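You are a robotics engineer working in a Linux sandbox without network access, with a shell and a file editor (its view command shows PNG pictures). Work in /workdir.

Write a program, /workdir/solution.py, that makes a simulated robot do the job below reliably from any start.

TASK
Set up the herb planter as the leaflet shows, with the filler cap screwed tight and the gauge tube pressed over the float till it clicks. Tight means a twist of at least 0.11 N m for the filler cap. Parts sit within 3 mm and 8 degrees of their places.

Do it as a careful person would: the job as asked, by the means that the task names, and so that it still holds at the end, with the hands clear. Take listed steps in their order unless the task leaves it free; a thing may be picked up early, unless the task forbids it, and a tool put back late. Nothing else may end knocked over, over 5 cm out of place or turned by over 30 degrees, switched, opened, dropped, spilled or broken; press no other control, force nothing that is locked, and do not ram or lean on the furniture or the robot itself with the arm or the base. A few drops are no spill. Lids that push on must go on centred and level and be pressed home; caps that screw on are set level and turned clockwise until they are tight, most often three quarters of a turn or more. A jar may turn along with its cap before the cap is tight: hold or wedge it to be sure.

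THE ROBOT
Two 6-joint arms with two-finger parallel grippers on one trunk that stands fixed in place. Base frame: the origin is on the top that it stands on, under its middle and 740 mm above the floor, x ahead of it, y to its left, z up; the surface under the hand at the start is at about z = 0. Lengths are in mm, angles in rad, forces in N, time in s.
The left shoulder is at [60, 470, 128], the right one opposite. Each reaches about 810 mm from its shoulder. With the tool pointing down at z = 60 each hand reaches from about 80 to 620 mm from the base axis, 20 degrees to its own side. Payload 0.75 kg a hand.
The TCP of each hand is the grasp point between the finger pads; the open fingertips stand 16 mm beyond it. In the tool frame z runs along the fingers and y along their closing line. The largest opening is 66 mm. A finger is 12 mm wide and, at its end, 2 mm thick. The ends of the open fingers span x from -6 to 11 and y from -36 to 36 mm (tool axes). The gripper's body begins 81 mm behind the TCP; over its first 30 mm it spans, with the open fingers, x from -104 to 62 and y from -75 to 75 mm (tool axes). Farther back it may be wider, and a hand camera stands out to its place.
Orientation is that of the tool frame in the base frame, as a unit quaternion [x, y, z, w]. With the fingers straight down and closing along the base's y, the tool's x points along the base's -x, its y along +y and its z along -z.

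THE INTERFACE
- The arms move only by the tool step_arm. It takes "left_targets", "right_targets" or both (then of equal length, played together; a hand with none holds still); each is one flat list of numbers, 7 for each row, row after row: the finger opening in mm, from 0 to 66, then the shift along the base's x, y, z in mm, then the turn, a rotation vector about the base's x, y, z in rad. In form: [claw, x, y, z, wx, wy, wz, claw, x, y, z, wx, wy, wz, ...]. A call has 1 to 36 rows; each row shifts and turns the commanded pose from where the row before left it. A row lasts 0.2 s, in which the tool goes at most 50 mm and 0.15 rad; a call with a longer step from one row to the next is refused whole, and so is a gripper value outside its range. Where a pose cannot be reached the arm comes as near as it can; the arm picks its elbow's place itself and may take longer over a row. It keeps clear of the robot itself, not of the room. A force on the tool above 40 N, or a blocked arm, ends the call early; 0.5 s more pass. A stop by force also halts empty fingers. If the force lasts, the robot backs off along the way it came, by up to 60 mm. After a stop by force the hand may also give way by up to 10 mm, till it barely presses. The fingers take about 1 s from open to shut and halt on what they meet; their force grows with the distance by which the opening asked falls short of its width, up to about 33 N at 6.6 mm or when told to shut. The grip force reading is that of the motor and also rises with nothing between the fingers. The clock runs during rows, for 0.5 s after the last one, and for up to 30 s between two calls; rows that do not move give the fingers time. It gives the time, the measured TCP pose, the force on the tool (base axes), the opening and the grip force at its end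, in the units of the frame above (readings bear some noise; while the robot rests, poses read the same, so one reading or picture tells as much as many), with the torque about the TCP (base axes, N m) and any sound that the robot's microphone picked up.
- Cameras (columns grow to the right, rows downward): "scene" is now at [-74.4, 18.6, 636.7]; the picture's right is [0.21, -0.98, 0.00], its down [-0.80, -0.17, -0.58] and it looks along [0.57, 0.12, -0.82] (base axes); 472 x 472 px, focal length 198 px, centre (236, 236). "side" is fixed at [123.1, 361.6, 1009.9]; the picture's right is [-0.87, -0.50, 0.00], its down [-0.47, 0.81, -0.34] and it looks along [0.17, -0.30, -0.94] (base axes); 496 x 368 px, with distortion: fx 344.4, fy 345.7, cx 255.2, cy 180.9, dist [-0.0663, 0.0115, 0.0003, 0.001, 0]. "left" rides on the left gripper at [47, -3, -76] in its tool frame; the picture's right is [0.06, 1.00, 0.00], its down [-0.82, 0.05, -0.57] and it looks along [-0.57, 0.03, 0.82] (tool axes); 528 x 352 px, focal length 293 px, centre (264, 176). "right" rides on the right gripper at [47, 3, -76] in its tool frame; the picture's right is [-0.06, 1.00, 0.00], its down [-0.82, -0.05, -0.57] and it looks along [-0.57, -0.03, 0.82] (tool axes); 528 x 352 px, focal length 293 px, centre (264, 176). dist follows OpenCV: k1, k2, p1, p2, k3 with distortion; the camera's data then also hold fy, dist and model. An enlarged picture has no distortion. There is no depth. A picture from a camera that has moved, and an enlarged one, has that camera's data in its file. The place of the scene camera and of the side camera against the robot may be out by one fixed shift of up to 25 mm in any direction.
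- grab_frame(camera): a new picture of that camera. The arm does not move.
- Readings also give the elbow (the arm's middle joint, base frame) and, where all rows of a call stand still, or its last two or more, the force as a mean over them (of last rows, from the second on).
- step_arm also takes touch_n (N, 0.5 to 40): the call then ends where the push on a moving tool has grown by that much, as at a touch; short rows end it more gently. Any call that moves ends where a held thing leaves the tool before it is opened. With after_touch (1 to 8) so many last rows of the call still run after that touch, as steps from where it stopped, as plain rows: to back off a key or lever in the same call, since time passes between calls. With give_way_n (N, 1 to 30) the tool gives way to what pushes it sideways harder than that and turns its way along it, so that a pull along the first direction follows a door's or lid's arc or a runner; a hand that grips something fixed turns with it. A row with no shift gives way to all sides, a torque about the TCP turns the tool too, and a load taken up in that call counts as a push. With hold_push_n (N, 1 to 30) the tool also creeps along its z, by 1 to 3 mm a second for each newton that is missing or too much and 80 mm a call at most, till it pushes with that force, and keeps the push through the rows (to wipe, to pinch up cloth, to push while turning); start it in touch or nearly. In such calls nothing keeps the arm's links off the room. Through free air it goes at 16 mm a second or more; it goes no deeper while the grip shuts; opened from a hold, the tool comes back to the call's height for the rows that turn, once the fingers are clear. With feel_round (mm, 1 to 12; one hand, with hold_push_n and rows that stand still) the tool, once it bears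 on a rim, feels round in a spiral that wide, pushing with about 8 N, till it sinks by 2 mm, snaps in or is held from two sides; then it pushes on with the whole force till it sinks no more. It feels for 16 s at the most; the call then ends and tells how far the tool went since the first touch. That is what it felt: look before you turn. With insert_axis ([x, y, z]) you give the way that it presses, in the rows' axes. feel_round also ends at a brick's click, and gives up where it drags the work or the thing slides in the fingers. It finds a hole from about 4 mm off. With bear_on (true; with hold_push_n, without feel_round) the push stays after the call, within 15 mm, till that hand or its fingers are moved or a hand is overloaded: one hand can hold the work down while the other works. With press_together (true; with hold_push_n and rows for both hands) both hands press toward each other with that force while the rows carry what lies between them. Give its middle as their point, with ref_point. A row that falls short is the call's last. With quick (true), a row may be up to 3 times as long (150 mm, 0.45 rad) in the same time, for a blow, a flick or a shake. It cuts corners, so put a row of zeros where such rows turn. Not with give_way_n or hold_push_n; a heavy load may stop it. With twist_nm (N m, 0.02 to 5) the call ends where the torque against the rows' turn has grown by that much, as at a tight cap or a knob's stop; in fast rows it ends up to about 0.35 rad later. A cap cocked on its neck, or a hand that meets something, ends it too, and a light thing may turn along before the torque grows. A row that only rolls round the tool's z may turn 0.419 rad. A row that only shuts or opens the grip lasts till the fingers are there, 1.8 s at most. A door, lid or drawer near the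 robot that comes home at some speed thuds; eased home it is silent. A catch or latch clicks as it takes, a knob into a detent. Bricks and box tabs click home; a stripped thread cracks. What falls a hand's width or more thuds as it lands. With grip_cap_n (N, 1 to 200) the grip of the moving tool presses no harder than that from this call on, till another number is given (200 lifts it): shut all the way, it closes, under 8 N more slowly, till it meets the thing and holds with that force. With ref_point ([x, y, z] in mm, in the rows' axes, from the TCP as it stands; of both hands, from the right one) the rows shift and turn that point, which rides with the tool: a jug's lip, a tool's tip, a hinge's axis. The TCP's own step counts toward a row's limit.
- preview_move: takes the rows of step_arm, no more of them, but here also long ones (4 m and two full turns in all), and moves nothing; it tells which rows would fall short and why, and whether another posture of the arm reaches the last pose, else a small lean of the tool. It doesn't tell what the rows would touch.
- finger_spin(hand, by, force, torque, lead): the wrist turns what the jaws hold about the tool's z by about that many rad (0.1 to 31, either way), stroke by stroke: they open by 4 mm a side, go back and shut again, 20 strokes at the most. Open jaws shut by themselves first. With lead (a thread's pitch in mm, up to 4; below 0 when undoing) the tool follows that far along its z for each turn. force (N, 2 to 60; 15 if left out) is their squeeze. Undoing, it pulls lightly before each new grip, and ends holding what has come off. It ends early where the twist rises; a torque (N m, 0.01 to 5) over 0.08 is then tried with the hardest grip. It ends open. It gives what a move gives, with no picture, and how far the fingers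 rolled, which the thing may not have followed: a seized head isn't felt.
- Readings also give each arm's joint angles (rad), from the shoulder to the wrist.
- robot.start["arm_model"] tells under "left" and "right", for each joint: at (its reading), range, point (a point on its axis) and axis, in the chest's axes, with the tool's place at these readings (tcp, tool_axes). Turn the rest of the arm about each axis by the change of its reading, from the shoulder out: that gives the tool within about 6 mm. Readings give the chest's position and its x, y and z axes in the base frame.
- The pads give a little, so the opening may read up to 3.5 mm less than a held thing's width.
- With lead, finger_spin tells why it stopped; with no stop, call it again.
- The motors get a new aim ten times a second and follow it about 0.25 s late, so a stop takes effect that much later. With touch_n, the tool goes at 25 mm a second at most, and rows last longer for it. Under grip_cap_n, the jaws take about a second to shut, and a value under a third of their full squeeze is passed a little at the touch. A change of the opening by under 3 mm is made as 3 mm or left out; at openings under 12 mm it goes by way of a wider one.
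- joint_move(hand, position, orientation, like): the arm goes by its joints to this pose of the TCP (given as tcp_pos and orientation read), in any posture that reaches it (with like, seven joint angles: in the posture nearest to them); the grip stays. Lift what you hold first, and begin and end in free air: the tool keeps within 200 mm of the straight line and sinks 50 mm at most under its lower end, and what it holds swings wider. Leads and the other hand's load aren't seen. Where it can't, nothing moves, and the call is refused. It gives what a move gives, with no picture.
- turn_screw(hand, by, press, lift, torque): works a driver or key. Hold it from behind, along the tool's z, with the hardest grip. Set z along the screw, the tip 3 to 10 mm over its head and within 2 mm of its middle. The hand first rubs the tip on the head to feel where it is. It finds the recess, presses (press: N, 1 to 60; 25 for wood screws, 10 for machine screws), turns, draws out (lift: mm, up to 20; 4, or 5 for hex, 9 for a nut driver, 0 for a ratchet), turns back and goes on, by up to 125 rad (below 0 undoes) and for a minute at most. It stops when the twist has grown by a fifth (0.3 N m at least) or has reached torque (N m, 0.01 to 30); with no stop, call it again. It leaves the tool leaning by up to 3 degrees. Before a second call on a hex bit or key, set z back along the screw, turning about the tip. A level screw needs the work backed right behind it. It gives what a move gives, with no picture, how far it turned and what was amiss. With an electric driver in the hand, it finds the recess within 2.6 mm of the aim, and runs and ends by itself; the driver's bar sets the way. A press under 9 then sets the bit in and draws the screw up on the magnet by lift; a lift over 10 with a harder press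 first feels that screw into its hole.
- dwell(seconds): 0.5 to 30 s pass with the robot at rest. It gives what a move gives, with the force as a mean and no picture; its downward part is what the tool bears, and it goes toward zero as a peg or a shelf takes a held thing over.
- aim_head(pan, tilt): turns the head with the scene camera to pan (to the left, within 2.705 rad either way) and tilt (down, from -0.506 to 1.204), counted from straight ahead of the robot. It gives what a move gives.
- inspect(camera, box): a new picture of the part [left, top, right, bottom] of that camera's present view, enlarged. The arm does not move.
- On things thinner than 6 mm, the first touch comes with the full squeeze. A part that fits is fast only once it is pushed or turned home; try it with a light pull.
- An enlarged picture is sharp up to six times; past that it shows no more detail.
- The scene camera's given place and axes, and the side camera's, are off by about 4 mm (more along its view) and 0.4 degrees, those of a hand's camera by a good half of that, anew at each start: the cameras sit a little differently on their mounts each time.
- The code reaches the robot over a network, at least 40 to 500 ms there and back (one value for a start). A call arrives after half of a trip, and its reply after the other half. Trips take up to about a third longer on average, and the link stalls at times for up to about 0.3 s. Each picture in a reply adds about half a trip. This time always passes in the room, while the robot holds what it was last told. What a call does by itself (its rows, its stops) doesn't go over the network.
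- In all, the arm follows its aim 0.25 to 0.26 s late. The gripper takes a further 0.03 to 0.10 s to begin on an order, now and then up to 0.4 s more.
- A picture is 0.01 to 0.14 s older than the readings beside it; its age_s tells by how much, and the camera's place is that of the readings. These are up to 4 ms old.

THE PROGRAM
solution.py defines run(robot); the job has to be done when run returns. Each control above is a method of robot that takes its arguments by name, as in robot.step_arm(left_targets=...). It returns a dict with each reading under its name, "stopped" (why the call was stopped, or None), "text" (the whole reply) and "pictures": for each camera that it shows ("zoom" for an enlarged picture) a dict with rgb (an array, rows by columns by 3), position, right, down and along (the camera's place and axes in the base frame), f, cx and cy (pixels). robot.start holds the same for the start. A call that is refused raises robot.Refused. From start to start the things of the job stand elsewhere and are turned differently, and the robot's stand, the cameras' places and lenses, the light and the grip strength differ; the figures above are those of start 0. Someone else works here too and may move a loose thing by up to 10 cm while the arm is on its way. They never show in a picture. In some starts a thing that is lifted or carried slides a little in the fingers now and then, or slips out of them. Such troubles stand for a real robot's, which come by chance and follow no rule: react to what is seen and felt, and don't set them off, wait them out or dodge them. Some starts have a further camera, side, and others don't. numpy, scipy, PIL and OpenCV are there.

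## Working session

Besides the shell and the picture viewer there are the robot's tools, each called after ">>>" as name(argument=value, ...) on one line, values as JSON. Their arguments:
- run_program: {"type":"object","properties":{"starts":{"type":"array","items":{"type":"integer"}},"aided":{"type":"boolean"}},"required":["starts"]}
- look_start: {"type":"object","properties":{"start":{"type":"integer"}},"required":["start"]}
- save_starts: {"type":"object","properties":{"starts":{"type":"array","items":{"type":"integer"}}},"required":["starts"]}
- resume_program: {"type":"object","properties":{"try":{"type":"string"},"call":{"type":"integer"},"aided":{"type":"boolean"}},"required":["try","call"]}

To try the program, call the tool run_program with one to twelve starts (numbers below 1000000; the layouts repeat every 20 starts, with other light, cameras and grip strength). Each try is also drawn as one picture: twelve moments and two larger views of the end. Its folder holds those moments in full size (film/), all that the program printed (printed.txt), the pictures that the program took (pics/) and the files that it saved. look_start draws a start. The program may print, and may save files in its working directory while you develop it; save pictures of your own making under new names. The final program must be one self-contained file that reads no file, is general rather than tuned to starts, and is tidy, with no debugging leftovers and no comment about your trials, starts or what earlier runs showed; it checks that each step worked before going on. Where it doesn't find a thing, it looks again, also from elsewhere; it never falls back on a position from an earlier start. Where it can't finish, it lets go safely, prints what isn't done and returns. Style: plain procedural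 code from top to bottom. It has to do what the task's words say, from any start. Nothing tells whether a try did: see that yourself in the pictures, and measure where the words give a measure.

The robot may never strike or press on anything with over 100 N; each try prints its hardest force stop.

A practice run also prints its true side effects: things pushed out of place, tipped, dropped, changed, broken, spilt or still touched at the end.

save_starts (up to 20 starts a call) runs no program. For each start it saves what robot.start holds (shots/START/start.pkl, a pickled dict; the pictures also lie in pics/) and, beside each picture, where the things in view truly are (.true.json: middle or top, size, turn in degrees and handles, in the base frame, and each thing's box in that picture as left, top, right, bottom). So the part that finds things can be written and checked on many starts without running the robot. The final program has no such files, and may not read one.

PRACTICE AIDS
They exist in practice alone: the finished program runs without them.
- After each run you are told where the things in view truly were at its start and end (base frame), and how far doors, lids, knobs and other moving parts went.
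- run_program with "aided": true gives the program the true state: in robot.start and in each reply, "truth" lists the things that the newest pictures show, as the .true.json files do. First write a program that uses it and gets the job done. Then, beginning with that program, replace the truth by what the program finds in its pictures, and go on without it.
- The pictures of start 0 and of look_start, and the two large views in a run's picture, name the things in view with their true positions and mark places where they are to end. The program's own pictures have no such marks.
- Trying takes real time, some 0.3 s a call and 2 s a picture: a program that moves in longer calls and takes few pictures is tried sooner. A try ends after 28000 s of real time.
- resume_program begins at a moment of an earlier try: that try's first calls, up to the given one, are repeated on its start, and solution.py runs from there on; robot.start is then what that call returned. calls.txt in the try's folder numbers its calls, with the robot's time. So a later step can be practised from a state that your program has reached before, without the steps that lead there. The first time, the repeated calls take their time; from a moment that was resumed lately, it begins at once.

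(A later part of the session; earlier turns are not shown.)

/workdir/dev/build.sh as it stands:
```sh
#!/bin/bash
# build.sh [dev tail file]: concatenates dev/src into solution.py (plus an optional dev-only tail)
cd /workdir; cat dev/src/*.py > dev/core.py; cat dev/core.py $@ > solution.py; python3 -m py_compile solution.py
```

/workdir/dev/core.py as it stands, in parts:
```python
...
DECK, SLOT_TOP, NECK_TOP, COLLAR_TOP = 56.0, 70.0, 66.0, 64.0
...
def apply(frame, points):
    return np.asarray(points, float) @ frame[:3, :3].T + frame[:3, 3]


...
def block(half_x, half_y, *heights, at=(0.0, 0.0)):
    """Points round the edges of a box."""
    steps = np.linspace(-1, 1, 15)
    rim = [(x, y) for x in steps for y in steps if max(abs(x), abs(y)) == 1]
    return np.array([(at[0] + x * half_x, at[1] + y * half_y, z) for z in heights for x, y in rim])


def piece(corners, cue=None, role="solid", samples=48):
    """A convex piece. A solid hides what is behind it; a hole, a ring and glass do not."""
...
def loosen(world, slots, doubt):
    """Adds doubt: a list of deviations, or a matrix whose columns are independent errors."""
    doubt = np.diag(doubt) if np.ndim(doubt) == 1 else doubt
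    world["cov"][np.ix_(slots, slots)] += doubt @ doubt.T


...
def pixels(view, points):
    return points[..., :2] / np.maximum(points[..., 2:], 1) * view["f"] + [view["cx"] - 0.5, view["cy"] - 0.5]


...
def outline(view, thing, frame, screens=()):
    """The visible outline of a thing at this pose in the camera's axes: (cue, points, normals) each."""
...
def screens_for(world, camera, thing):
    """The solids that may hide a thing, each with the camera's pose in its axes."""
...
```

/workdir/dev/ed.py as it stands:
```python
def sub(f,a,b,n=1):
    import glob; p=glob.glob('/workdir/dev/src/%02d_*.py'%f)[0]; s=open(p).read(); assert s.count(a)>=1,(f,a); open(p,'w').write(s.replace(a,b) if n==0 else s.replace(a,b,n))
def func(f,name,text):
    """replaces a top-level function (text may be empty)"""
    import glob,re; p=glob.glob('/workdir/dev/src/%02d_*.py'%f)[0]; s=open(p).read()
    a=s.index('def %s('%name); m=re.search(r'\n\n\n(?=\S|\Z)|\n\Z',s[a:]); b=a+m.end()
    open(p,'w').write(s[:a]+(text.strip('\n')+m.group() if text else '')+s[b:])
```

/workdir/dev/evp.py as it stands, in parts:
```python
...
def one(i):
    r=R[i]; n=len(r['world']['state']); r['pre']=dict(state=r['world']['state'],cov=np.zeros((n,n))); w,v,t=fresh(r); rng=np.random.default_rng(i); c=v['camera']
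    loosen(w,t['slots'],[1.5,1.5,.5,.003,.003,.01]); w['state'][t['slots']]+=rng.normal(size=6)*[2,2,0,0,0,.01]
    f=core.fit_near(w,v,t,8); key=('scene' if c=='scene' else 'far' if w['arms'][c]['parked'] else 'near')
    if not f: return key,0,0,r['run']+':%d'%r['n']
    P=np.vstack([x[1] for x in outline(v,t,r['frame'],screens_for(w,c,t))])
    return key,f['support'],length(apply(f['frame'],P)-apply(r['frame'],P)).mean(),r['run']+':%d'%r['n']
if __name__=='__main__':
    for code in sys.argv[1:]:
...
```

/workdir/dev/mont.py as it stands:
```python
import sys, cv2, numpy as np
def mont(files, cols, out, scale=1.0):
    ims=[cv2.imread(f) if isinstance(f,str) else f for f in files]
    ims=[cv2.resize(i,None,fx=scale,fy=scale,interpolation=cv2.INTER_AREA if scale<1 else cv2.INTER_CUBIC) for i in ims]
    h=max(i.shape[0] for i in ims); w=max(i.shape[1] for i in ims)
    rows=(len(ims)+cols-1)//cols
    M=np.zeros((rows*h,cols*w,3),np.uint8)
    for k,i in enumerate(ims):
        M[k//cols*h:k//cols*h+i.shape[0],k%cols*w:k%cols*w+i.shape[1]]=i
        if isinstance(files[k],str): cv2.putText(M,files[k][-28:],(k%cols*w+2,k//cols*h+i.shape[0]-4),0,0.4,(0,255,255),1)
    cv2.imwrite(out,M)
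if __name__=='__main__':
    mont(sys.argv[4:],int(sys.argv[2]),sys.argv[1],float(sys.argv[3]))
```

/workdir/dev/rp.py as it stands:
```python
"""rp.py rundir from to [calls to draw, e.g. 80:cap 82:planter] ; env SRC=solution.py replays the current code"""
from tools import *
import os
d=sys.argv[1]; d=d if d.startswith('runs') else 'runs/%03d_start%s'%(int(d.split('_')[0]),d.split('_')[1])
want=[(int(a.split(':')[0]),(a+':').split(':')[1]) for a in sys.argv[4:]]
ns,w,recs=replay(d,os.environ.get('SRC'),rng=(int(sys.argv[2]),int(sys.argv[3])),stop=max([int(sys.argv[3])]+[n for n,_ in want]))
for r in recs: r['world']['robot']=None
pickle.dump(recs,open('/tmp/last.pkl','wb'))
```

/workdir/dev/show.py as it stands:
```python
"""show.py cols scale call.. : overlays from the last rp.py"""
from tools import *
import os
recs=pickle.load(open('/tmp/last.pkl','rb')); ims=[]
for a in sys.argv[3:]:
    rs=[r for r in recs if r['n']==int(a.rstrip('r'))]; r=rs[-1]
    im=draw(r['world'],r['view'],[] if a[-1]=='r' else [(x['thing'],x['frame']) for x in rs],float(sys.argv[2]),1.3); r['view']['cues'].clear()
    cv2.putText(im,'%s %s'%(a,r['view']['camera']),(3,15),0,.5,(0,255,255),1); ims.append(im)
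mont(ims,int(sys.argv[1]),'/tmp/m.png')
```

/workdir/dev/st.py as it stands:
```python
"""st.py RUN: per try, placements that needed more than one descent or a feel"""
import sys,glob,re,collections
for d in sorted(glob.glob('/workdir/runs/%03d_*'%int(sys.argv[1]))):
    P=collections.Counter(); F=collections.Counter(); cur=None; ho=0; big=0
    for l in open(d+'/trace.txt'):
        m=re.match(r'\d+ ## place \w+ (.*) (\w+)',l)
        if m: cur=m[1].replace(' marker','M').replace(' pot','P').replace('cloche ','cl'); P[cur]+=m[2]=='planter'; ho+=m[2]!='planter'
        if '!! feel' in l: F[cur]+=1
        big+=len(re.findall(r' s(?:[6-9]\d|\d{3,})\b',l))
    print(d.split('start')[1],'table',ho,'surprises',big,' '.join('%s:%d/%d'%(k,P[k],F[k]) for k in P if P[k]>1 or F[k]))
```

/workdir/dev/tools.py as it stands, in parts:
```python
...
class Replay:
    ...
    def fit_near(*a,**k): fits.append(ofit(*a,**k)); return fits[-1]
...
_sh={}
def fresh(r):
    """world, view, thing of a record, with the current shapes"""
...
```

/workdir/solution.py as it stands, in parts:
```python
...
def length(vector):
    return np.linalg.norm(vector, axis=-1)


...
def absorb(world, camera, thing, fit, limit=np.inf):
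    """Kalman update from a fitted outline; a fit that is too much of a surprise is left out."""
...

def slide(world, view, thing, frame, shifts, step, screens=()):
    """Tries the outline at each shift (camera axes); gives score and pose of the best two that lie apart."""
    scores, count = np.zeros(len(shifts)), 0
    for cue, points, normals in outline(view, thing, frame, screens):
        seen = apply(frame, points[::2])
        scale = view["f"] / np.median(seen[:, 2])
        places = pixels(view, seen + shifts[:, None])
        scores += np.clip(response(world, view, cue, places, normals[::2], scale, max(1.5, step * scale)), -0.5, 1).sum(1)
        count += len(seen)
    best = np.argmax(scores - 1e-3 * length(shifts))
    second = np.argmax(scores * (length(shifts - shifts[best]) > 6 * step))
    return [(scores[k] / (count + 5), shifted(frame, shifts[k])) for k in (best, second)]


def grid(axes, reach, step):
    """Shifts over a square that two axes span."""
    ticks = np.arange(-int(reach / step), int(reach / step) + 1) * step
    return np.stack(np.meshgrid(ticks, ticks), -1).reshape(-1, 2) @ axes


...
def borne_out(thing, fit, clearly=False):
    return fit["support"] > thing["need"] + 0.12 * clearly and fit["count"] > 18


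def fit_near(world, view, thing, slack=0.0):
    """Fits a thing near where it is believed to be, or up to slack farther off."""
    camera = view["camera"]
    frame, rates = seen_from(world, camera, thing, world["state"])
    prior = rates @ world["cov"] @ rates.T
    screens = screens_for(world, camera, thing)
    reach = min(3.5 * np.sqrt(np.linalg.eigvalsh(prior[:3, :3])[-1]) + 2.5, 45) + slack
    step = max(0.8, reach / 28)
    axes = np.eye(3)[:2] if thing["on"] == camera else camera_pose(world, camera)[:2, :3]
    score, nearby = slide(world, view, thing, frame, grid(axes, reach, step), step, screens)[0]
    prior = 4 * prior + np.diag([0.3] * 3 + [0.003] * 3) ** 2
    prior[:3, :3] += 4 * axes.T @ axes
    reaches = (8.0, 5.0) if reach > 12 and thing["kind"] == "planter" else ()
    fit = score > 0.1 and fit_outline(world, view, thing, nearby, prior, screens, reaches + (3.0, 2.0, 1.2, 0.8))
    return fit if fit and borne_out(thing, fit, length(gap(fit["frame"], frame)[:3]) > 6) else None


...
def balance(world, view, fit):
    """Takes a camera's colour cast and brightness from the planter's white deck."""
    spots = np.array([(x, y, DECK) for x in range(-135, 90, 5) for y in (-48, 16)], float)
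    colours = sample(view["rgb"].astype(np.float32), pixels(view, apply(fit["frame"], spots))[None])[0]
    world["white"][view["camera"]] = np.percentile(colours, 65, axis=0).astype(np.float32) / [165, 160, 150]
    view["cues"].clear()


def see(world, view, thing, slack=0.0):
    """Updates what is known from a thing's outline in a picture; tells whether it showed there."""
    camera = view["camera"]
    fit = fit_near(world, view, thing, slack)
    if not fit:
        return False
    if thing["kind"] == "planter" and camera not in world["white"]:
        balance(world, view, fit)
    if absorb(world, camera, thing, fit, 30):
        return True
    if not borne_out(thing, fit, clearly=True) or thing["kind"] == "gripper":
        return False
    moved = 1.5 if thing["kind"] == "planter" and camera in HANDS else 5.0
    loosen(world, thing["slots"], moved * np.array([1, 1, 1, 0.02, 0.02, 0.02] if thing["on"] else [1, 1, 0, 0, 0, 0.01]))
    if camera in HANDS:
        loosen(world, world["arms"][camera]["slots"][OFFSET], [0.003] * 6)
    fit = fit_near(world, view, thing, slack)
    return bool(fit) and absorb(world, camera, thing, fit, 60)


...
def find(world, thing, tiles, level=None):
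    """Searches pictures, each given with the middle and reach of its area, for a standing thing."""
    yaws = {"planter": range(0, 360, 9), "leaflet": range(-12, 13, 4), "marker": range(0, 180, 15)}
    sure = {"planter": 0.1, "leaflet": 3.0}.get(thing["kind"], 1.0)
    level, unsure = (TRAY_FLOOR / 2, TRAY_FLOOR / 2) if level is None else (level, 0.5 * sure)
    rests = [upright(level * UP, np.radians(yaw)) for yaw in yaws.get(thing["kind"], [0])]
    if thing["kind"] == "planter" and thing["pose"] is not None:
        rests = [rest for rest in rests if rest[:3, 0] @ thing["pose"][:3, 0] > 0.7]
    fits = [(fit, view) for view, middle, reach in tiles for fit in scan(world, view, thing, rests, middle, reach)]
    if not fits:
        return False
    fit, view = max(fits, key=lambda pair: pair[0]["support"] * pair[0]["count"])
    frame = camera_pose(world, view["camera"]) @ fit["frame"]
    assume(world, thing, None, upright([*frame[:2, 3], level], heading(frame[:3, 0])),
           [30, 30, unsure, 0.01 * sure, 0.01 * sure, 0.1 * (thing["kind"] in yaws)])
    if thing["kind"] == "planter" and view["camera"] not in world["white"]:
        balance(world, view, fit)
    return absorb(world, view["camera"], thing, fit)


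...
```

```bash
cd /workdir; head -40 runs/019_start117/trace.txt | cut -c1-260; echo; head -12 runs/018_start118/trace.txt | cut -c1-260; df -h /workdir | tail -1; du -sh runs
```

```text
3 s:
4 s: NO pl 0.96 s166/0.97 s126 0.0 |
5 s:
6 s:
7 s:
8 s:
9 s:
11 l: pl 0.92 s2 24.2 |
13 l: pl 0.97 s5 3.7 |
15 l: pl 0.88 s8 0.7 |
17 l: orangeP 0.94 s3 2.5 z4.9 l0.8 err(12 0 -0) t0 | orangeM 0.95 s13 1.8 z4.6 l1.0 err(10 1 -0) t0 | blueM 0.94 s4 1.7 z4.7 l0.8 err(11 2 -0) t0 | yellowP 0.91 s8 1.7 z5.7 l1.0 err(11 1 1) t0 | yellowM 0.94 s8 1.4 z4.6 l0.7 err(10 1 -0) t0 |
19 l: orangeP 0.84 s2 0.7 z5.3 l0.6 err(10 0 0) t0 | blueP 0.88 s4 0.3 z5.0 l0.8 err(10 1 0) t0 | blueM 0.94 s4 0.5 z4.5 l0.8 err(11 2 -1) t0 | yellowP 0.73 s2 0.2 z5.8 l0.9 err(11 1 1) t0 | yellowM 0.96 s2 0.5 z4.4 l0.8 err(10 1 -1) t0 |
21 l: pl 0.86 s10 2.6 | orangeP 0.85 s7 0.6 z5.3 l0.7 err(10 1 0) t0 | orangeM 0.93 s4 0.4 z4.3 l1.0 err(10 1 -1) t0 | blueP 0.82 s7 0.3 z5.1 l0.7 err(10 1 0) t0 | blueM 0.94 s7 0.5 z4.7 l0.9 err(12 2 -0) t0 | yellowP 0.80 s2 0.2 z5.9 l0.8 err(11 1 1) t0 | yel
23 l: pl 0.73 s6 1.5 | orangeP 0.68 s6 0.3 z5.3 l0.6 err(11 0 0) t0 | blueP 0.66 s6 0.3 z4.9 l0.6 err(10 1 -0) t0 | yellowP 0.78 s3 0.2 z5.9 l0.9 err(11 0 1) t0 | left 0.97 s11 1.4 |
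25 r: pl 0.92 s4 32.7 |
27 r: pl 0.97 s2 3.3 | cloche 3 0.63 s10 2.6 z4.7 l0.2 err(12 1 -0) t0 |
29 r: pl 0.95 s3 1.6 |
31 r: pl 0.94 s3 1.4 | cap 0.93 s3 1.3 z4.8 l0.2 err(12 0 -0) t0 | float 0.78 s5 0.1 z5.1 l0.1 err(13 0 -0) t0 | cloche 1 0.68 s20 2.5 z3.9 l0.3 err(13 1 -1) t0 | cloche 2 0.64 s20 2.2 z5.7 l0.3 err(13 1 1) t0 | cloche 3 0.60 s2 0.4 z4.7 l0.1 err(13 1 -0) t0 |
33 r: pl 0.85 s6 0.6 | float 0.77 s5 0.3 z5.0 l0.2 err(13 -0 -0) t0 | tube 0.42 s2 0.6 z5.2 l0.3 err(14 -0 0) t0 | cloche 1 0.65 s2 0.4 z4.0 l0.2 err(13 1 -1) t0 | cloche 2 0.63 s7 0.5 z5.7 l0.5 err(12 1 1) t0 | cloche 3 0.67 s1 0.1 z4.6 l0.1 err(13 1 -0) t0 |
35 r: pl 0.93 s1 0.7 | cap 0.89 s1 0.2 z4.9 l0.3 err(12 0 0) t0 | float 0.61 s13 0.2 z4.9 l0.3 err(13 -0 -1) t0 | cloche 1 0.52 s9 0.4 z3.9 l0.3 err(13 1 -1) t0 | cloche 2 0.49 s1 0.1 z5.8 l0.5 err(12 1 1) t0 | cloche 3 0.52 s2 0.2 z4.5 l0.1 err(13 0 -0) t0 |
37 r: pl 0.88 s2 1.4 | tube 0.64 s2 0.5 z5.3 l0.5 err(14 -0 0) t0 | cloche 1 0.72 s3 0.4 z4.1 l0.2 err(13 1 -1) t0 | cloche 2 0.63 s8 0.8 z5.3 l0.5 err(12 0 0) t0 | cloche 3 0.71 s1 0.2 z4.6 l0.1 err(13 0 -0) t0 | right 0.97 s4 0.9 |
37 ## grasp right cap
40 r: cap 0.77 s2 1.2 z4.9 l0.2 err(13 1 0) t0 |
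42 r: cap 0.71 s1 0.4 z4.9 l0.2 err(13 1 0) t0 |
44 r: cap 0.80 s0 0.2 z4.9 l0.3 err(13 1 0) t0 |
47 r: cap 0.78 s1 0.3 z34.7 l0.3 err(12 1 -1) t0 |
47 ## place right cap planter
50 s: pl 0.80 s40/0.57 s5 1.0 |
52 s: pl 0.64 s6 0.2 |
53 s: pl 0.90 s257/0.74 s4 1.7 | NO cap  0.0 |
54 l: pl 0.82 s51/0.83 s5 2.3 |
55 l: pl 0.84 s34/0.76 s43 8.1 | cap 0.70 s9 4.4 z85.6 l0.3 at(-7.4 0.2) err(12 0 2) t0 |
56 r: pl 0.92 s38/0.92 s7 5.4 | cap 0.86 s1 0.1 z84.4 l0.3 at(-2.7 3.0) err(13 -0 1) t0 |
61 r: pl 0.91 s1 0.7 | cap 0.79 s1 0.1 z70.4 l0.3 at(0.7 -0.9) err(13 -1 1) t1 |
63 l: pl 0.84 s13 1.4 |
64 l: pl 0.85 s52/0.86 s11 3.9 | cap 0.70 s3 1.0 z65.7 l0.5 at(0.2 1.0) err(12 0 -0) t0 |
65 r: pl 0.90 s5 2.9 | cap 0.73 s1 0.0 z66.6 l0.6 at(-1.8 0.6) err(11 1 1) t0 |
65 == cap right OUT beside 1.9 above 4.2 lean 0.6
67 !! feel  


3 s:
4 s: NO pl 0.98 s94/0.98 s72 0.0 |
5 s:
6 s:
7 s:
8 s:
9 s:
11 l: pl 0.95 s0 7.9 | left 0.96 s2 1.4 |
13 l: pl 0.96 s3 4.2 | left 0.79 s2 0.1 |
15 l: pl 0.95 s1 0.4 | left 0.68 s4 0.1 |
17 l: left 0.92 s1 0.0 | orangeP 0.96 s3 3.3 z4.8 l0.6 err(-0 0 -0) t0 | orangeM 0.91 s12 4.5 z4.5 l0.8 err(1 4 -1) t0 | blueM 0.96 s8 0.5 z5.2 l1.0 err(2 3 0) t0 | yellowP 0.90 s4 0.8 z5.3 l0.8 err(2 4 0) t0 | yellowM 0.84 s4 1.5 z4.6 l0.7 err(2 3 -0) t0 |
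/dev/vda        252G  8.0G   74G  10% /
4.7G	runs
```

```bash
cd /workdir; sed -n '8,75p' runs/019_start119/trace.txt | cut -c1-170
```

```text
9 s:
11 l: pl 0.94 s2 16.7 |
13 l: pl 0.94 s3 2.8 |
15 l: pl 0.93 s1 0.9 |
17 l: orangeP 0.91 s4 4.5 z4.8 l0.2 err(-1 2 -0) t0 | orangeM 0.89 s3 0.5 z4.9 l0.2 err(-2 4 -0) t0 | blueP 0.89 s2 0.4 z5.1 l0.3 err(-2 3 0) t0 | yellowP 0.93 s4 0.4 z4.
19 l: orangeP 0.88 s4 1.5 z4.9 l0.3 err(-2 2 -0) t0 | orangeM 0.90 s3 0.4 z4.9 l0.2 err(-2 3 -0) t0 | blueP 0.93 s5 0.2 z5.1 l0.3 err(-2 2 0) t0 | blueM 0.96 s6 1.0 z4.8 
21 l: pl 0.97 s5 1.5 | orangeP 0.92 s11 1.1 z5.1 l0.2 err(-2 1 0) t0 | orangeM 0.81 s2 0.4 z4.9 l0.3 err(-2 2 -0) t0 | blueP 0.88 s4 0.2 z5.3 l0.3 err(-2 1 0) t0 | blueM 
23 l: pl 0.80 s14 6.8 | orangeP 0.73 s2 0.1 z5.2 l0.2 err(-3 1 0) t0 | blueP 0.64 s5 0.2 z5.3 l0.2 err(-3 1 0) t0 | blueM 0.88 s1 0.1 z5.0 l0.1 err(-2 2 -0) t0 | yellowP 
25 r: pl 0.82 s1 7.7 |
27 r: pl 0.87 s3 3.8 | cloche 2 0.56 s16 1.6 z5.5 l0.2 err(-3 1 1) t0 |
29 r: pl 0.80 s5 3.9 |
31 r: pl 0.74 s16 2.9 | cap 0.86 s10 2.0 z4.5 l0.3 err(-4 -1 -0) t0 | NO float 0.46 s-1 0.0 | cloche 1 0.69 s33/0.70 s1 3.3 z5.0 l0.1 err(-5 -3 -0) t0 | cloche 2 0.67 s4 
33 r: pl 0.70 s16 2.4 | float 0.65 s8 1.4 z5.4 l0.4 err(-4 0 -0) t0 | tube 0.38 s3 0.7 z5.2 l0.8 err(-3 0 0) t0 | cloche 1 0.65 s15 2.1 z5.1 l0.4 err(-4 1 0) t0 | cloche 
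35 r: pl 0.90 s8 2.9 | cap 0.71 s4 1.3 z4.6 l0.3 err(-4 -0 -0) t0 | NO float 0.38 s-1 0.0 | tube 0.32 s3 0.4 z5.1 l0.9 err(-3 -0 0) t0 | cloche 1 0.49 s5 0.6 z5.3 l0.3 er
37 r: NO pl 0.58 s-1 0.0 | tube 0.46 s5 4.8 z5.2 l1.1 err(-3 0 0) t0 | cloche 1 0.59 s3 0.9 z5.1 l0.4 err(-3 1 0) t0 | cloche 2 0.79 s1 0.3 z4.5 l0.3 err(-3 -0 -1) t0 | c
37 ## grasp right cap
40 r: cap 0.78 s8 2.3 z4.8 l0.4 err(-4 -0 -0) t0 |
42 r: cap 0.78 s2 0.2 z4.7 l0.5 err(-4 -0 -0) t0 |
44 r: cap 0.81 s2 0.3 z4.7 l0.6 err(-4 -0 -0) t0 |
47 r: cap 0.82 s2 1.0 z34.0 l0.7 err(-4 -0 -2) t0 |
47 ## place right cap None
51 s: NO cap  0.0 |
52 l: NO cap  0.0 |
53 r: cap 0.45 s2 0.4 z14.4 l0.1 err(-3 1 2) t1 |
55 r: cap 0.48 s2 0.4 z6.4 l0.2 err(-3 1 2) t1 |
57 l: NO cap  0.0 |
58 r: NO cap 0.38 s-1 0.0 |
59 l: NO cap  0.0 |
60 r: NO cap 0.37 s-1 0.0 |
60 == cap right IN beside 0.7 above 1.7 lean 0.2
60 ## release right cap None
65 r: cap 0.60 s4 1.5 z-0.1 l0.0 err(-2 2 0) t0 |
65 ## grasp left cap
70 l: cap 0.73 s5 3.1 z0.1 l0.0 err(-3 0 0) t0 |
72 l: cap 0.72 s1 0.3 z0.0 l0.1 err(-3 -0 0) t0 |
76 l: cap 0.77 s1 0.3 z-0.0 l0.1 err(-3 -0 0) t0 |
79 l: cap 0.69 s1 0.2 z28.0 l0.3 err(-2 0 -1) t0 |
79 ## place left cap planter
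82 s: pl 0.94 s0 0.1 |
84 s: pl 0.96 s0 0.0 |
85 s: pl 0.93 s1 0.1 | cap 0.68 s5 1.9 z84.5 l0.6 at(-2.4 -1.1) err(-3 0 -1) t1 |
86 r: pl 0.85 s9 2.9 |
87 r: pl 0.91 s3 0.3 | cap 0.92 s6 1.9 z85.8 l0.7 at(-3.0 0.2) err(-3 0 -0) t1 |
88 l: pl 0.93 s1 0.5 | cap 0.81 s2 0.0 z85.9 l0.5 at(-3.0 0.2) err(-3 0 0) t1 |
91 l: pl 0.84 s5 0.9 | cap 0.77 s1 0.1 z70.8 l0.3 at(0.2 0.2) err(-3 1 -0) t0 |
93 r: pl 0.86 s1 0.5 |
94 r: pl 0.89 s1 0.1 | cap 0.73 s1 0.2 z62.2 l0.2 at(0.3 -0.0) err(-3 1 -1) t0 |
95 l: pl 0.78 s1 0.5 | cap 0.70 s1 0.0 z62.4 l0.2 at(-0.1 -0.0) err(-3 1 -0) t0 |
95 == cap left IN beside 0.1 above 0.2 lean 0.2
95 == cap left IN beside 0.1 above 0.2 lean 0.2
95 ## screw_tight left cap planter
98 s: pl 0.97 s1 1.2 |
99 r: pl 0.88 s2 0.2 |
105 s: pl 0.96 s0 0.2 |
106 r: pl 0.85 s1 0.0 |
110 s: pl 0.97 s0 0.5 |
111 r: pl 0.85 s1 0.1 |
117 s: pl 0.96 s0 0.5 |
118 r: pl 0.85 s1 0.1 |
122 s: pl 0.96 s0 0.4 |
123 r: pl 0.87 s2 0.1 |
129 s: pl 0.96 s0 0.3 |
130 r: pl 0.87 s1 0.1 |
136 s: pl 0.96 s1 1.1 |
137 r: pl 0.90 s2 0.1 |
141 s: pl 0.96 s0 0.3 |
142 r: pl 0.88 s1 0.1 |
146 !!   the twist at the wrist rose to the torque asked for
```

```bash
cd /workdir; grep -nE ' s([6-9][0-9]|[0-9]{3,})' runs/019_start119/trace.txt | cut -c1-170 | head -30; grep '^37 r' runs/019_start119/trace.txt | rev | cut -c1-80 | rev; python3 dev/st.py 19; python3 dev/st.py 18
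```

```text
174:294 r: pl 0.87 s118/0.90 s41 7.1 |
175:295 r: pl 0.92 s63/0.72 s31 9.5 | orangeM 0.85 s7 1.9 z68.7 l0.7 at(0.2 -0.9) err(-4 0 -0) t0 |
181:301 r: NO pl 0.93 s188/0.94 s64 0.0 |
200:328 r: pl 0.84 s189/0.83 s26 8.7 |
204:335 r: NO pl 0.90 s161/0.96 s77 0.0 |
224:363 r: NO pl 0.95 s367/0.97 s87 0.0 |
294:472 r: NO pl 0.87 s221/0.88 s81 0.0 |
299:482 r: pl 0.81 s98/0.88 s59 9.7 |
300:483 r: NO pl 0.73 s329/0.64 s-1 0.0 | cloche 2 0.56 s2 1.8 z59.9 l0.7 at(-9.5 -0.6) err(-3 0 -0) t0 |
309:494 r: pl 0.87 s88/0.86 s28 7.3 |
315:508 r: NO pl 0.81 s367/0.80 s61 0.0 | cloche 2 0.49 s0 1.0 z57.0 l0.2 at(-3.8 -0.6) err(-3 1 -2) t0 |
322:516 r: pl 0.89 s73/0.89 s31 5.2 | cloche 2 0.50 s22 2.6 z55.6 l1.3 at(-0.5 -0.8) err(-4 -4 -0) t0 |
349:570 r: pl 0.87 s174/0.87 s55 8.4 |
350:571 r: pl 0.80 s66/0.82 s13 5.4 | cloche 3 0.82 s4 1.4 z91.2 l0.6 at(-3.9 1.5) err(-3 0 0) t0 |
395:649 r: pl 0.84 s150/0.84 s41 7.9 |
396:650 r: pl 0.83 s71/0.83 s13 5.2 | float 0.70 s7 1.5 z78.9 l0.1 at(-2.2 -1.2) err(-4 -0 1) t0 |
434:713 r: pl 0.87 s105/0.86 s31 7.0 |
440:722 r: pl 0.82 s60/0.78 s13 2.8 | tube 0.53 s17 5.1 z62.7 l0.8 at(1.9 2.5) err(-3 1 -1) t2 |
478:771 r: pl 0.78 s61/0.78 s12 4.1 | orangeM 0.88 s36/0.80 s2 2.5 z54.8 l2.8 at(-1.5 -0.1) err(-4 0 -1) t0 |
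483:775 r: pl 0.82 s114/0.82 s47 6.2 | blueM 0.90 s6 0.3 z55.8 l0.6 at(0.9 0.6) err(-6 -5 -0) t0 |
493:783 r: pl 0.79 s112/0.77 s25 5.3 | NO cloche 1 0.52 s40 0.0 |
498:787 r: pl 0.82 s324/0.81 s39 5.9 | NO cloche 2 0.53 s35 0.0 |
102 table 6 surprises 0 cl2:1/1
104 table 4 surprises 0 cap:1/1 tube:1/1
106 table 3 surprises 1 cap:1/1 orangeM:1/1 float:1/1 tube:1/1
108 table 2 surprises 0 cap:1/1 cl3:1/1
109 table 2 surprises 1 cl3:1/1
112 table 2 surprises 0 cap:2/2 tube:1/1
113 table 6 surprises 17 cap:1/1 cl2:1/1 cl3:1/1 tube:14/7
114 table 5 surprises 0 cap:1/1 cl1:1/1
116 table 4 surprises 2 orangeM:1/1 blueM:1/1 tube:1/1
117 table 2 surprises 6 cap:1/1 orangeM:1/1 blueM:1/1 yellowM:3/2 cl1:1/1 cl3:1/1 tube:1/1
119 table 5 surprises 27 blueP:1/1 orangeM:1/1 cl1:1/1 cl2:2/0 cl3:1/1 tube:1/1
120 table 5 surprises 7 orangeM:1/1 tube:2/2
100 table 5 surprises 0 cap:1/1 orangeM:1/1 cl1:1/1 cl2:1/1 tube:1/1
101 table 3 surprises 0 cap:1/1 float:2/1 tube:2/2
103 table 2 surprises 1 cap:1/1 yellowM:1/1 tube:2/1
105 table 6 surprises 9 cap:2/0 blueM:5/0 tube:1/1
107 table 5 surprises 3 blueM:1/1 tube:3/3
108 table 0 surprises 2 cap:2/1
110 table 3 surprises 1 blueM:1/1 float:1/1 tube:1/1
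111 table 1 surprises 0 cl3:1/1
112 table 0 surprises 13 
113 table 5 surprises 4 cl1:2/1
115 table 6 surprises 4 tube:4/2
118 table 1 surprises 5 orangeM:2/1 blueM:1/1 yellowM:1/1 tube:1/1bash: rev: command not found
bash: rev: command not found
```

```bash
cd /workdir; sed -n '160,185p' runs/019_start119/trace.txt | cut -c1-170; grep '^37 r' runs/019_start119/trace.txt | tail -c 80; time python3 dev/rp.py 19_119 301 301 | tail -3; python3 dev/show.py 2 1.2 86 294 295 301
```

```text
268 == yellow pot planter IN beside 0.6 above 0.1 lean 0.1
268 ## grasp left orange marker
270 l: orangeM 0.94 s5 1.5 z5.1 l0.4 err(-4 1 0) t0 |
272 l: orangeM 0.95 s2 0.2 z5.2 l0.4 err(-4 1 0) t0 |
275 l: orangeM 0.95 s0 0.1 z5.2 l0.3 err(-4 1 0) t0 |
278 l: orangeM 0.88 s1 0.5 z36.4 l0.1 err(-4 1 0) t0 |
278 ## place left orange marker planter
281 s: pl 0.96 s0 0.0 |
283 s: pl 0.93 s0 0.0 |
284 s: pl 0.95 s1 0.0 | orangeM 0.92 s1 1.0 z80.7 l0.6 at(0.7 0.0) err(-3 0 1) t1 |
285 r: pl 0.95 s1 0.0 |
286 r: pl 0.95 s2 0.0 | orangeM 0.93 s9 0.9 z81.3 l0.6 at(0.6 0.6) err(-4 0 1) t1 |
287 l: pl 0.94 s10 0.5 | orangeM 0.89 s16 0.2 z81.3 l0.5 at(0.6 0.6) err(-4 0 1) t1 |
292 l: pl 0.95 s5 0.4 | orangeM 0.91 s7 0.3 z76.5 l0.4 at(-0.2 0.9) err(-3 1 0) t0 |
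294 r: pl 0.87 s118/0.90 s41 7.1 |
295 r: pl 0.92 s63/0.72 s31 9.5 | orangeM 0.85 s7 1.9 z68.7 l0.7 at(0.2 -0.9) err(-4 0 -0) t0 |
296 l: pl 0.95 s11 1.8 | orangeM 0.89 s20 1.3 z69.5 l1.9 at(-2.7 -1.2) err(-5 -1 0) t0 |
296 == orange marker left OUT beside 2.9 above 13.3 lean 1.9
298 !! feel  stopped in row 2 (left hand): it sank and bears again, or is held from
299 s: pl 0.93 s1 0.9 |
300 s: pl 0.95 s3 0.0 | orangeM 0.88 s3 2.2 z56.6 l2.4 at(0.1 0.5) err(-4 0 1) t3 |
301 r: NO pl 0.93 s188/0.94 s64 0.0 |
302 r: pl 0.92 s13 6.4 | orangeM 0.83 s5 1.3 z56.0 l2.5 at(-3.7 -0.3) err(-4 0 -0) t3 |
303 l: pl 0.94 s9 4.0 | orangeM 0.81 s11 0.6 z55.2 l2.4 at(-0.9 -0.2) err(-3 0 -1) t3 |
303 == orange marker left IN beside 0.9 above -1.0 lean 2.4
303 ## release left orange marker planter
) t0 | cloche 3 0.72 s2 0.4 z4.4 l0.3 err(-2 0 -1) t0 | NO right 0.97 s33 0.0 |
END diverged at 301 inspect of 301

skips 0
real	0m41.359s
user	0m42.072s
sys	0m1.076s
```

View /tmp/m.png

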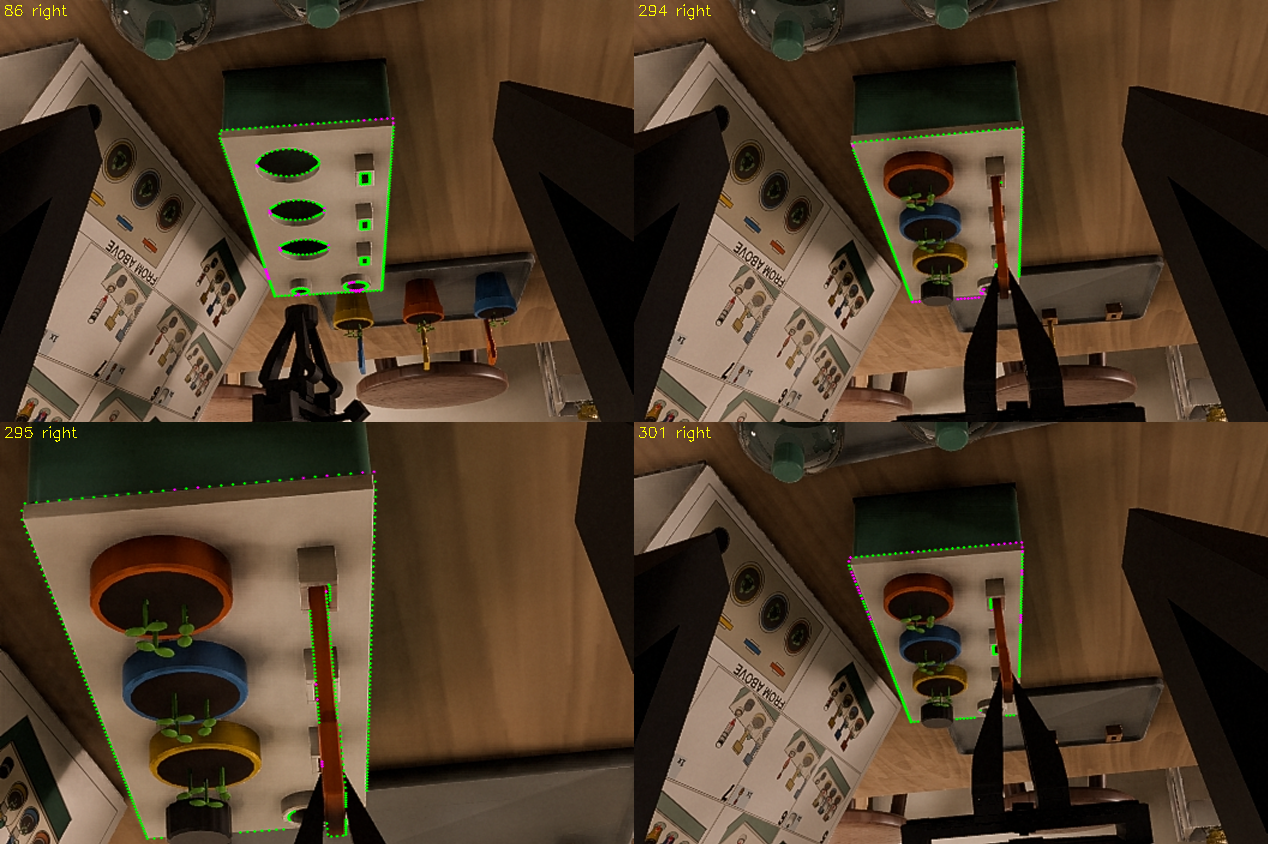

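```bash
cd /workdir; cp -r dev/src dev/src_v17a; cat > dev/a.py <<'E'
import sys; sys.path.insert(0,'/workdir/dev')
from ed import *
PATCH=[
(4,'''def slide(world, view, thing, frame, shifts, step, screens=()):
    """Tries the outline at each shift (camera axes); gives score and pose of the best two that lie apart."""''',
'''def slide(world, view, thing, frame, shifts, step, screens=(), likely=1e3):
    """Tries the outline at each shift (camera axes), favouring those of a likely length;
    gives score and pose of the best two that lie apart."""'''),
(4,'''    best = np.argmax(scores - 1e-3 * length(shifts))
''','''    scores *= 1 - 0.2 * np.minimum(length(shifts) / likely, 1) ** 2
    best = np.argmax(scores)
'''),
(4,'''grid(axes, reach, step), step, screens)[0]''','''grid(axes, reach, step), step, screens, reach - slack)[0]'''),
(6,'''    if thing["kind"] == "planter" and view["camera"] not in world["white"]:
        balance(world, view, fit)
    return absorb(world, view["camera"], thing, fit)''','''    return see(world, view, thing) if thing["kind"] == "planter" else absorb(world, view["camera"], thing, fit)'''),
(6,'''    if absorb(world, camera, thing, fit, 30):
        return True
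    if not borne_out(thing, fit, clearly=True) or thing["kind"] == "gripper":''','''    if absorb(world, camera, thing, fit, np.inf if thing["kind"] == "gripper" else 30):
        return True
    if not borne_out(thing, fit, clearly=True):'''),
]
if __name__=='__main__':
    for p in PATCH: sub(*p)
    s=open('/workdir/runs/019_start119/solution.py').read()
    for _,a,b in PATCH: assert a in s,a; s=s.replace(a,b)
    open('/tmp/p19.py','w').write(s)
E
python3 dev/a.py; dev/build.sh dev/log.py
(SRC=/tmp/p19.py python3 dev/rp.py 19_119 0 900 > /tmp/119.txt 2>&1 &  SRC=/tmp/p19.py python3 dev/rp.py 19_117 0 400 > /tmp/117.txt 2>&1; wait); for f in 119 117; do echo == $f; head -4 /tmp/$f.txt | cut -c1-150; grep -E ' s([4-9][0-9]|[0-9]{3,})' /tmp/$f.txt | cut -c1-150 | head -30; tail -3 /tmp/$f.txt; done
```

```text
== 119

3 scene: planter 0.94 s2 9.1mm |
4 scene: planter 0.93 s1 0.4mm |
11 left: planter 0.94 s2 16.7mm |
END diverged at 52 inspect of 791

skips 8
== 117

3 scene: planter 0.88 s19 9.6mm |
4 scene: NO planter 0.97 s169/0.97 s128 0.0mm |
11 left: planter 0.92 s2 24.4mm |
4 scene: NO planter 0.97 s169/0.97 s128 0.0mm |
53 scene: planter 0.79 s88/0.78 s4 1.7mm | NO cap - 0.0mm | z52.0 l0.6 at [105.3 -26.6] err [ 10.9   2.9 -31.8] tilt 0
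54 left: planter 0.84 s49/0.85 s5 2.2mm |
55 left: planter 0.85 s40/0.79 s46 8.0mm | NO cap - 0.0mm | z52.1 l0.5 at [100.4 -28.3] err [ 10.9   2.7 -31.8] tilt 0
END diverged at 55 inspect of 400

skips 11
```

```bash
cd /workdir; SRC=/tmp/p19.py python3 dev/rp.py 19_117 0 4 | tail -5;  python3 dev/show.py 2 1.6 3 4
```

```text
3 scene: planter 0.88 s19 9.6mm |
4 scene: NO planter 0.97 s169/0.97 s128 0.0mm |
END diverged at 4 inspect of 4

skips 0
```

View /tmp/m.png

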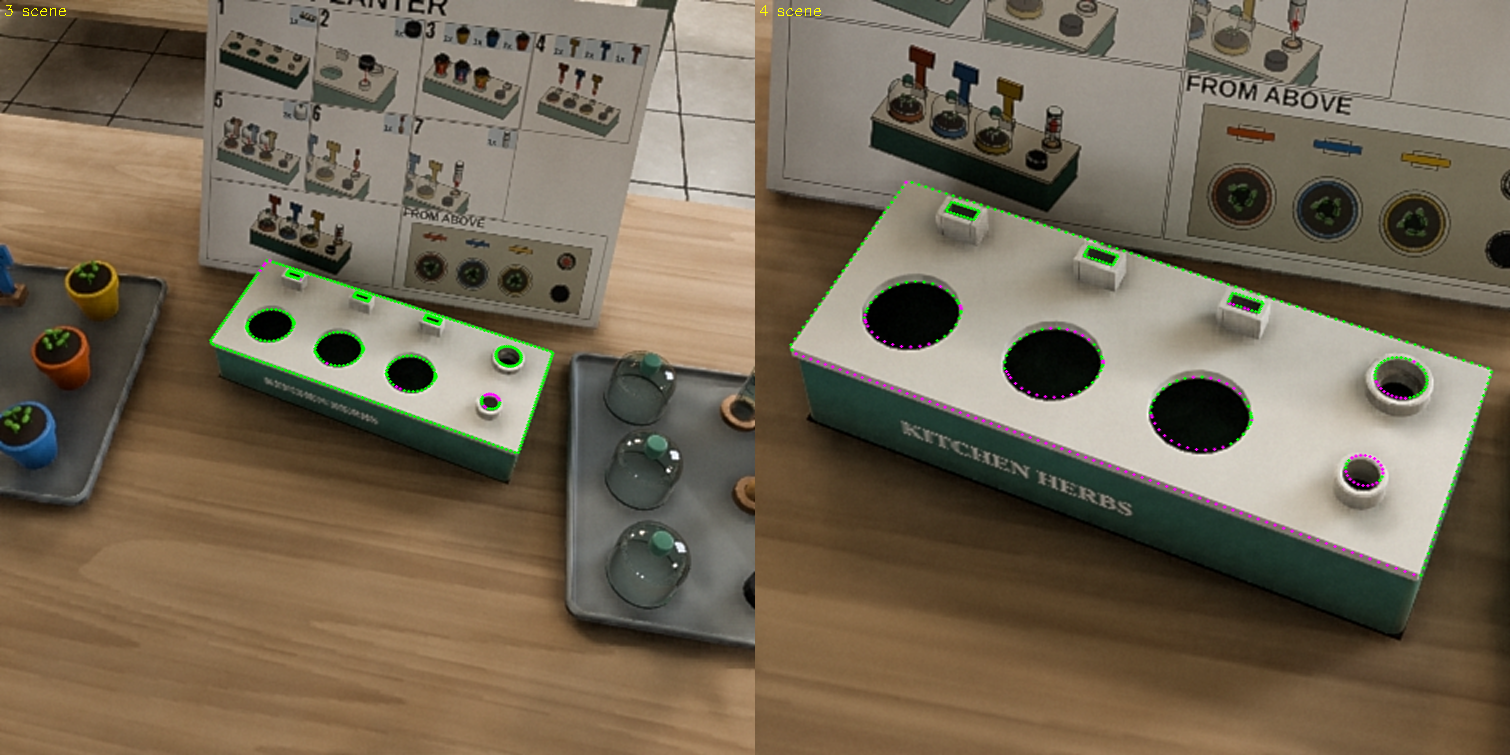

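```bash
cd /workdir; ls ds/p_* | wc -l; sed -i 's/f=core.fit_near(w,v,t,8)/f=core.fit_near(w,v,t,SL)/; s/^R=\[\]/R=[]; SL=8/' dev/evp.py
cat > /tmp/hem.py <<'E'
if not hasattr(core,'oshape'): core.oshape=core.shape
def shp(kind,colour=None):
    p=core.oshape(kind,colour)
    if kind=='planter':
        p[:1]=[piece(block(144.5,55.5,DECK-5.7,DECK-.5),'white',samples=0),piece(block(145.05,56.05,DECK),'white','glass',220),piece(block(145.05,56.05,DECK-5.7),'hem','glass',220)]
    return p
import tools; core.shape=tools.shape=shp
E
time python3 dev/evp.py '' 'exec(open("/tmp/hem.py").read()); CUES["hem"]=((1,-.8,0),14,0,.11,lambda r,g,b:r>.85*g)' 'CUES["hem"]=((1,-.6,0),18,0,.11,lambda r,g,b:r>.85*g)'
```

```text
12
# 
scene 224 support q2 0.72 q10 0.80 med 0.93 err med 0.47 >1.5: 13 >3: 5 19_114:548=0.62/4 19_113:272=0.91/4 19_113:170=0.72/4 19_113:340=0.85/3
far 239 support q2 0.66 q10 0.72 med 0.84 err med 0.62 >1.5: 37 >3: 6 19_109:604=0.45/8 19_119:746=0.78/5 19_106:651=0.49/5 19_119:310=0.92/5
near 258 support q2 0.55 q10 0.71 med 0.90 err med 0.21 >1.5: 23 >3: 9 19_120:530=0.71/5 19_102:21=0.55/5 19_106:21=0.61/4 19_106:19=0.70/4
# exec(open("/tmp/hem.py").read()); CUES["hem"]=((1,-.8,0),14,0,.11,lambda r,g,b:r>.85*g)
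scene 224 support q2 0.71 q10 0.74 med 0.91 err med 0.53 >1.5: 8 >3: 1 19_116:99=0.83/4 19_120:753=0.71/2 19_104:300=0.73/2 19_102:689=0.88/2
far 239 support q2 0.63 q10 0.72 med 0.83 err med 0.63 >1.5: 38 >3: 9 19_119:310=0.77/6 19_119:746=0.61/5 19_119:734=0.68/5 19_117:63=0.89/4
near 258 support q2 0.56 q10 0.66 med 0.89 err med 0.28 >1.5: 17 >3: 5 19_120:530=0.71/5 19_114:355=0.62/4 19_108:509=0.79/3 19_119:587=0.81/3
# CUES["hem"]=((1,-.6,0),18,0,.11,lambda r,g,b:r>.85*g)
scene 224 support q2 0.70 q10 0.74 med 0.91 err med 0.54 >1.5: 9 >3: 2 19_120:683=0.72/4 19_116:99=0.83/4 19_104:300=0.70/2 19_120:753=0.72/2
far 239 support q2 0.63 q10 0.73 med 0.84 err med 0.64 >1.5: 36 >3: 10 19_119:310=0.75/6 19_119:746=0.61/5 19_119:734=0.67/5 19_119:259=0.73/5
near 258 support q2 0.57 q10 0.67 med 0.89 err med 0.26 >1.5: 19 >3: 4 19_120:530=0.71/5 19_108:509=0.79/3 19_119:587=0.81/3 19_119:418=0.73/3
real	1m33.875s
user	2m58.038s
sys	0m6.926s
```

```bash
cd /workdir; cat > dev/evp2.py <<'E'
"""evp2.py 'code'..: planter fits from two shifted priors (narrow, wide); self-consistency"""
from tools import *
from multiprocessing import Pool
R=[]
for f in sorted(glob.glob('ds/p_*.pkl')):
    for r in pickle.load(open(f,'rb')): r['run']=f[5:-4]; R.append(r)
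core.borne_out=lambda *a,**k: True
def one(i):
    r=R[i]; n=len(r['world']['state']); r['pre']=dict(state=r['world']['state'],cov=np.zeros((n,n))); rng=np.random.default_rng(i); F=[]; v0=None
    for sd,off,z in ((.7,.7,.3),(.7,3,.3),(8,5,5)):
        w,v,t=fresh(r); v=v0=v0 or v; c=v['camera']
        loosen(w,t['slots'],[sd,sd,z,.003,.003,.007*sd]); w['state'][t['slots']]+=rng.normal(size=6)*[off,off,z/2,0,0,.004*sd]
        F.append(core.fit_near(w,v,t,8))
    key=('scene' if c=='scene' else 'far' if w['arms'][c]['parked'] else 'near')
    if not all(F): return key,0,[0,0],r['run']+':%d'%r['n']
    tr=outline(v,t,F[0]['frame'],screens_for(w,c,t)); P=np.vstack([x[1] for x in tr]); N=np.vstack([x[2] for x in tr]); S=apply(F[0]['frame'],P)
    e=[np.percentile(np.abs(((pixels(v,apply(f['frame'],P))-pixels(v,S))*N).sum(1)*S[:,2]/v['f']),92) for f in F[1:]]
    return key,F[0]['support'],e,r['run']+':%d'%r['n']
if __name__=='__main__':
    for code in sys.argv[1:]:
        print('#',code[:150]); exec(code); import tools; tools._sh.clear()
        with Pool(2) as p: O=p.map(one,range(len(R)))
        for k in ('scene','far','near'):
            o=[x for x in O if x[0]==k]; s=np.array([x[1] for x in o]); e=np.array([x[2] for x in o])
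            print(k,len(o),'support q2 %.2f q10 %.2f med %.2f'%tuple(np.percentile(s,[2,10,50])),'med',np.median(e,0),'>1.5',(e>1.5).sum(0),*['%s=%.2f/%.0f'%(x[3],x[1],max(x[2])) for x in sorted(o,key=lambda x:-max(x[2]))[:4]])
E
time python3 dev/evp2.py '' 'exec(open("/tmp/hem.py").read()); CUES["hem"]=((1,-.8,0),14,0,.11,lambda r,g,b:r>.85*g)' 'CUES["hem"]=((1,-.9,0),10,0,.11,lambda r,g,b:r>.8*g)' 'CUES["hem"]=((1,-.6,0),14,0,.11,lambda r,g,b:r>.8*g)'
```

```text
# 
scene 224 support q2 0.75 q10 0.84 med 0.95 med [0.02 0.05] >1.5 [ 2 13] 19_114:680=0.86/6 19_114:462=0.95/4 19_114:614=0.85/4 19_114:331=0.49/4
far 239 support q2 0.65 q10 0.76 med 0.86 med [0.05 0.1 ] >1.5 [ 2 15] 19_119:782=0.68/20 19_106:679=0.88/13 19_119:310=0.83/5 19_109:604=0.65/4
near 258 support q2 0.65 q10 0.74 med 0.91 med [0.02 0.03] >1.5 [11 30] 19_119:418=0.74/30 19_113:459=0.82/19 19_120:691=0.90/15 19_120:530=0.76/14
# exec(open("/tmp/hem.py").read()); CUES["hem"]=((1,-.8,0),14,0,.11,lambda r,g,b:r>.85*g)
scene 224 support q2 0.72 q10 0.77 med 0.92 med [0.02 0.06] >1.5 [0 3] 19_106:545=0.82/2 19_117:587=0.86/2 19_104:300=0.81/2 19_102:731=0.85/1
far 239 support q2 0.64 q10 0.73 med 0.85 med [0.04 0.09] >1.5 [ 0 13] 19_106:674=0.64/23 19_119:782=0.69/20 19_106:679=0.85/14 19_104:663=0.82/5
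near 258 support q2 0.61 q10 0.68 med 0.90 med [0.02 0.03] >1.5 [10 27] 19_119:418=0.67/31 19_113:459=0.82/19 19_114:395=0.58/15 19_120:691=0.90/15
# CUES["hem"]=((1,-.9,0),10,0,.11,lambda r,g,b:r>.8*g)
scene 224 support q2 0.61 q10 0.72 med 0.91 med [0.02 0.06] >1.5 [0 4] 19_114:462=0.95/14 19_104:300=0.88/2 19_117:587=0.86/2 19_106:545=0.81/2
far 239 support q2 0.64 q10 0.73 med 0.84 med [0.04 0.09] >1.5 [ 0 12] 19_106:674=0.65/24 19_119:782=0.69/20 19_106:679=0.81/14 19_102:736=0.86/3
near 258 support q2 0.60 q10 0.67 med 0.89 med [0.02 0.03] >1.5 [ 9 26] 19_119:418=0.67/30 19_113:459=0.82/19 19_120:691=0.89/15 19_120:530=0.76/14
# CUES["hem"]=((1,-.6,0),14,0,.11,lambda r,g,b:r>.8*g)
scene 224 support q2 0.73 q10 0.77 med 0.93 med [0.02 0.06] >1.5 [0 3] 19_106:545=0.82/3 19_117:587=0.88/2 19_104:300=0.78/2 19_102:731=0.85/1
far 239 support q2 0.64 q10 0.74 med 0.85 med [0.05 0.09] >1.5 [ 1 13] 19_106:674=0.65/24 19_119:782=0.68/20 19_106:679=0.89/14 19_104:663=0.84/4
near 258 support q2 0.61 q10 0.70 med 0.90 med [0.02 0.03] >1.5 [10 27] 19_119:418=0.67/30 19_113:459=0.82/19 19_120:691=0.90/15 19_120:530=0.76/14
real	5m29.373s
user	10m22.006s
sys	0m9.227s
```

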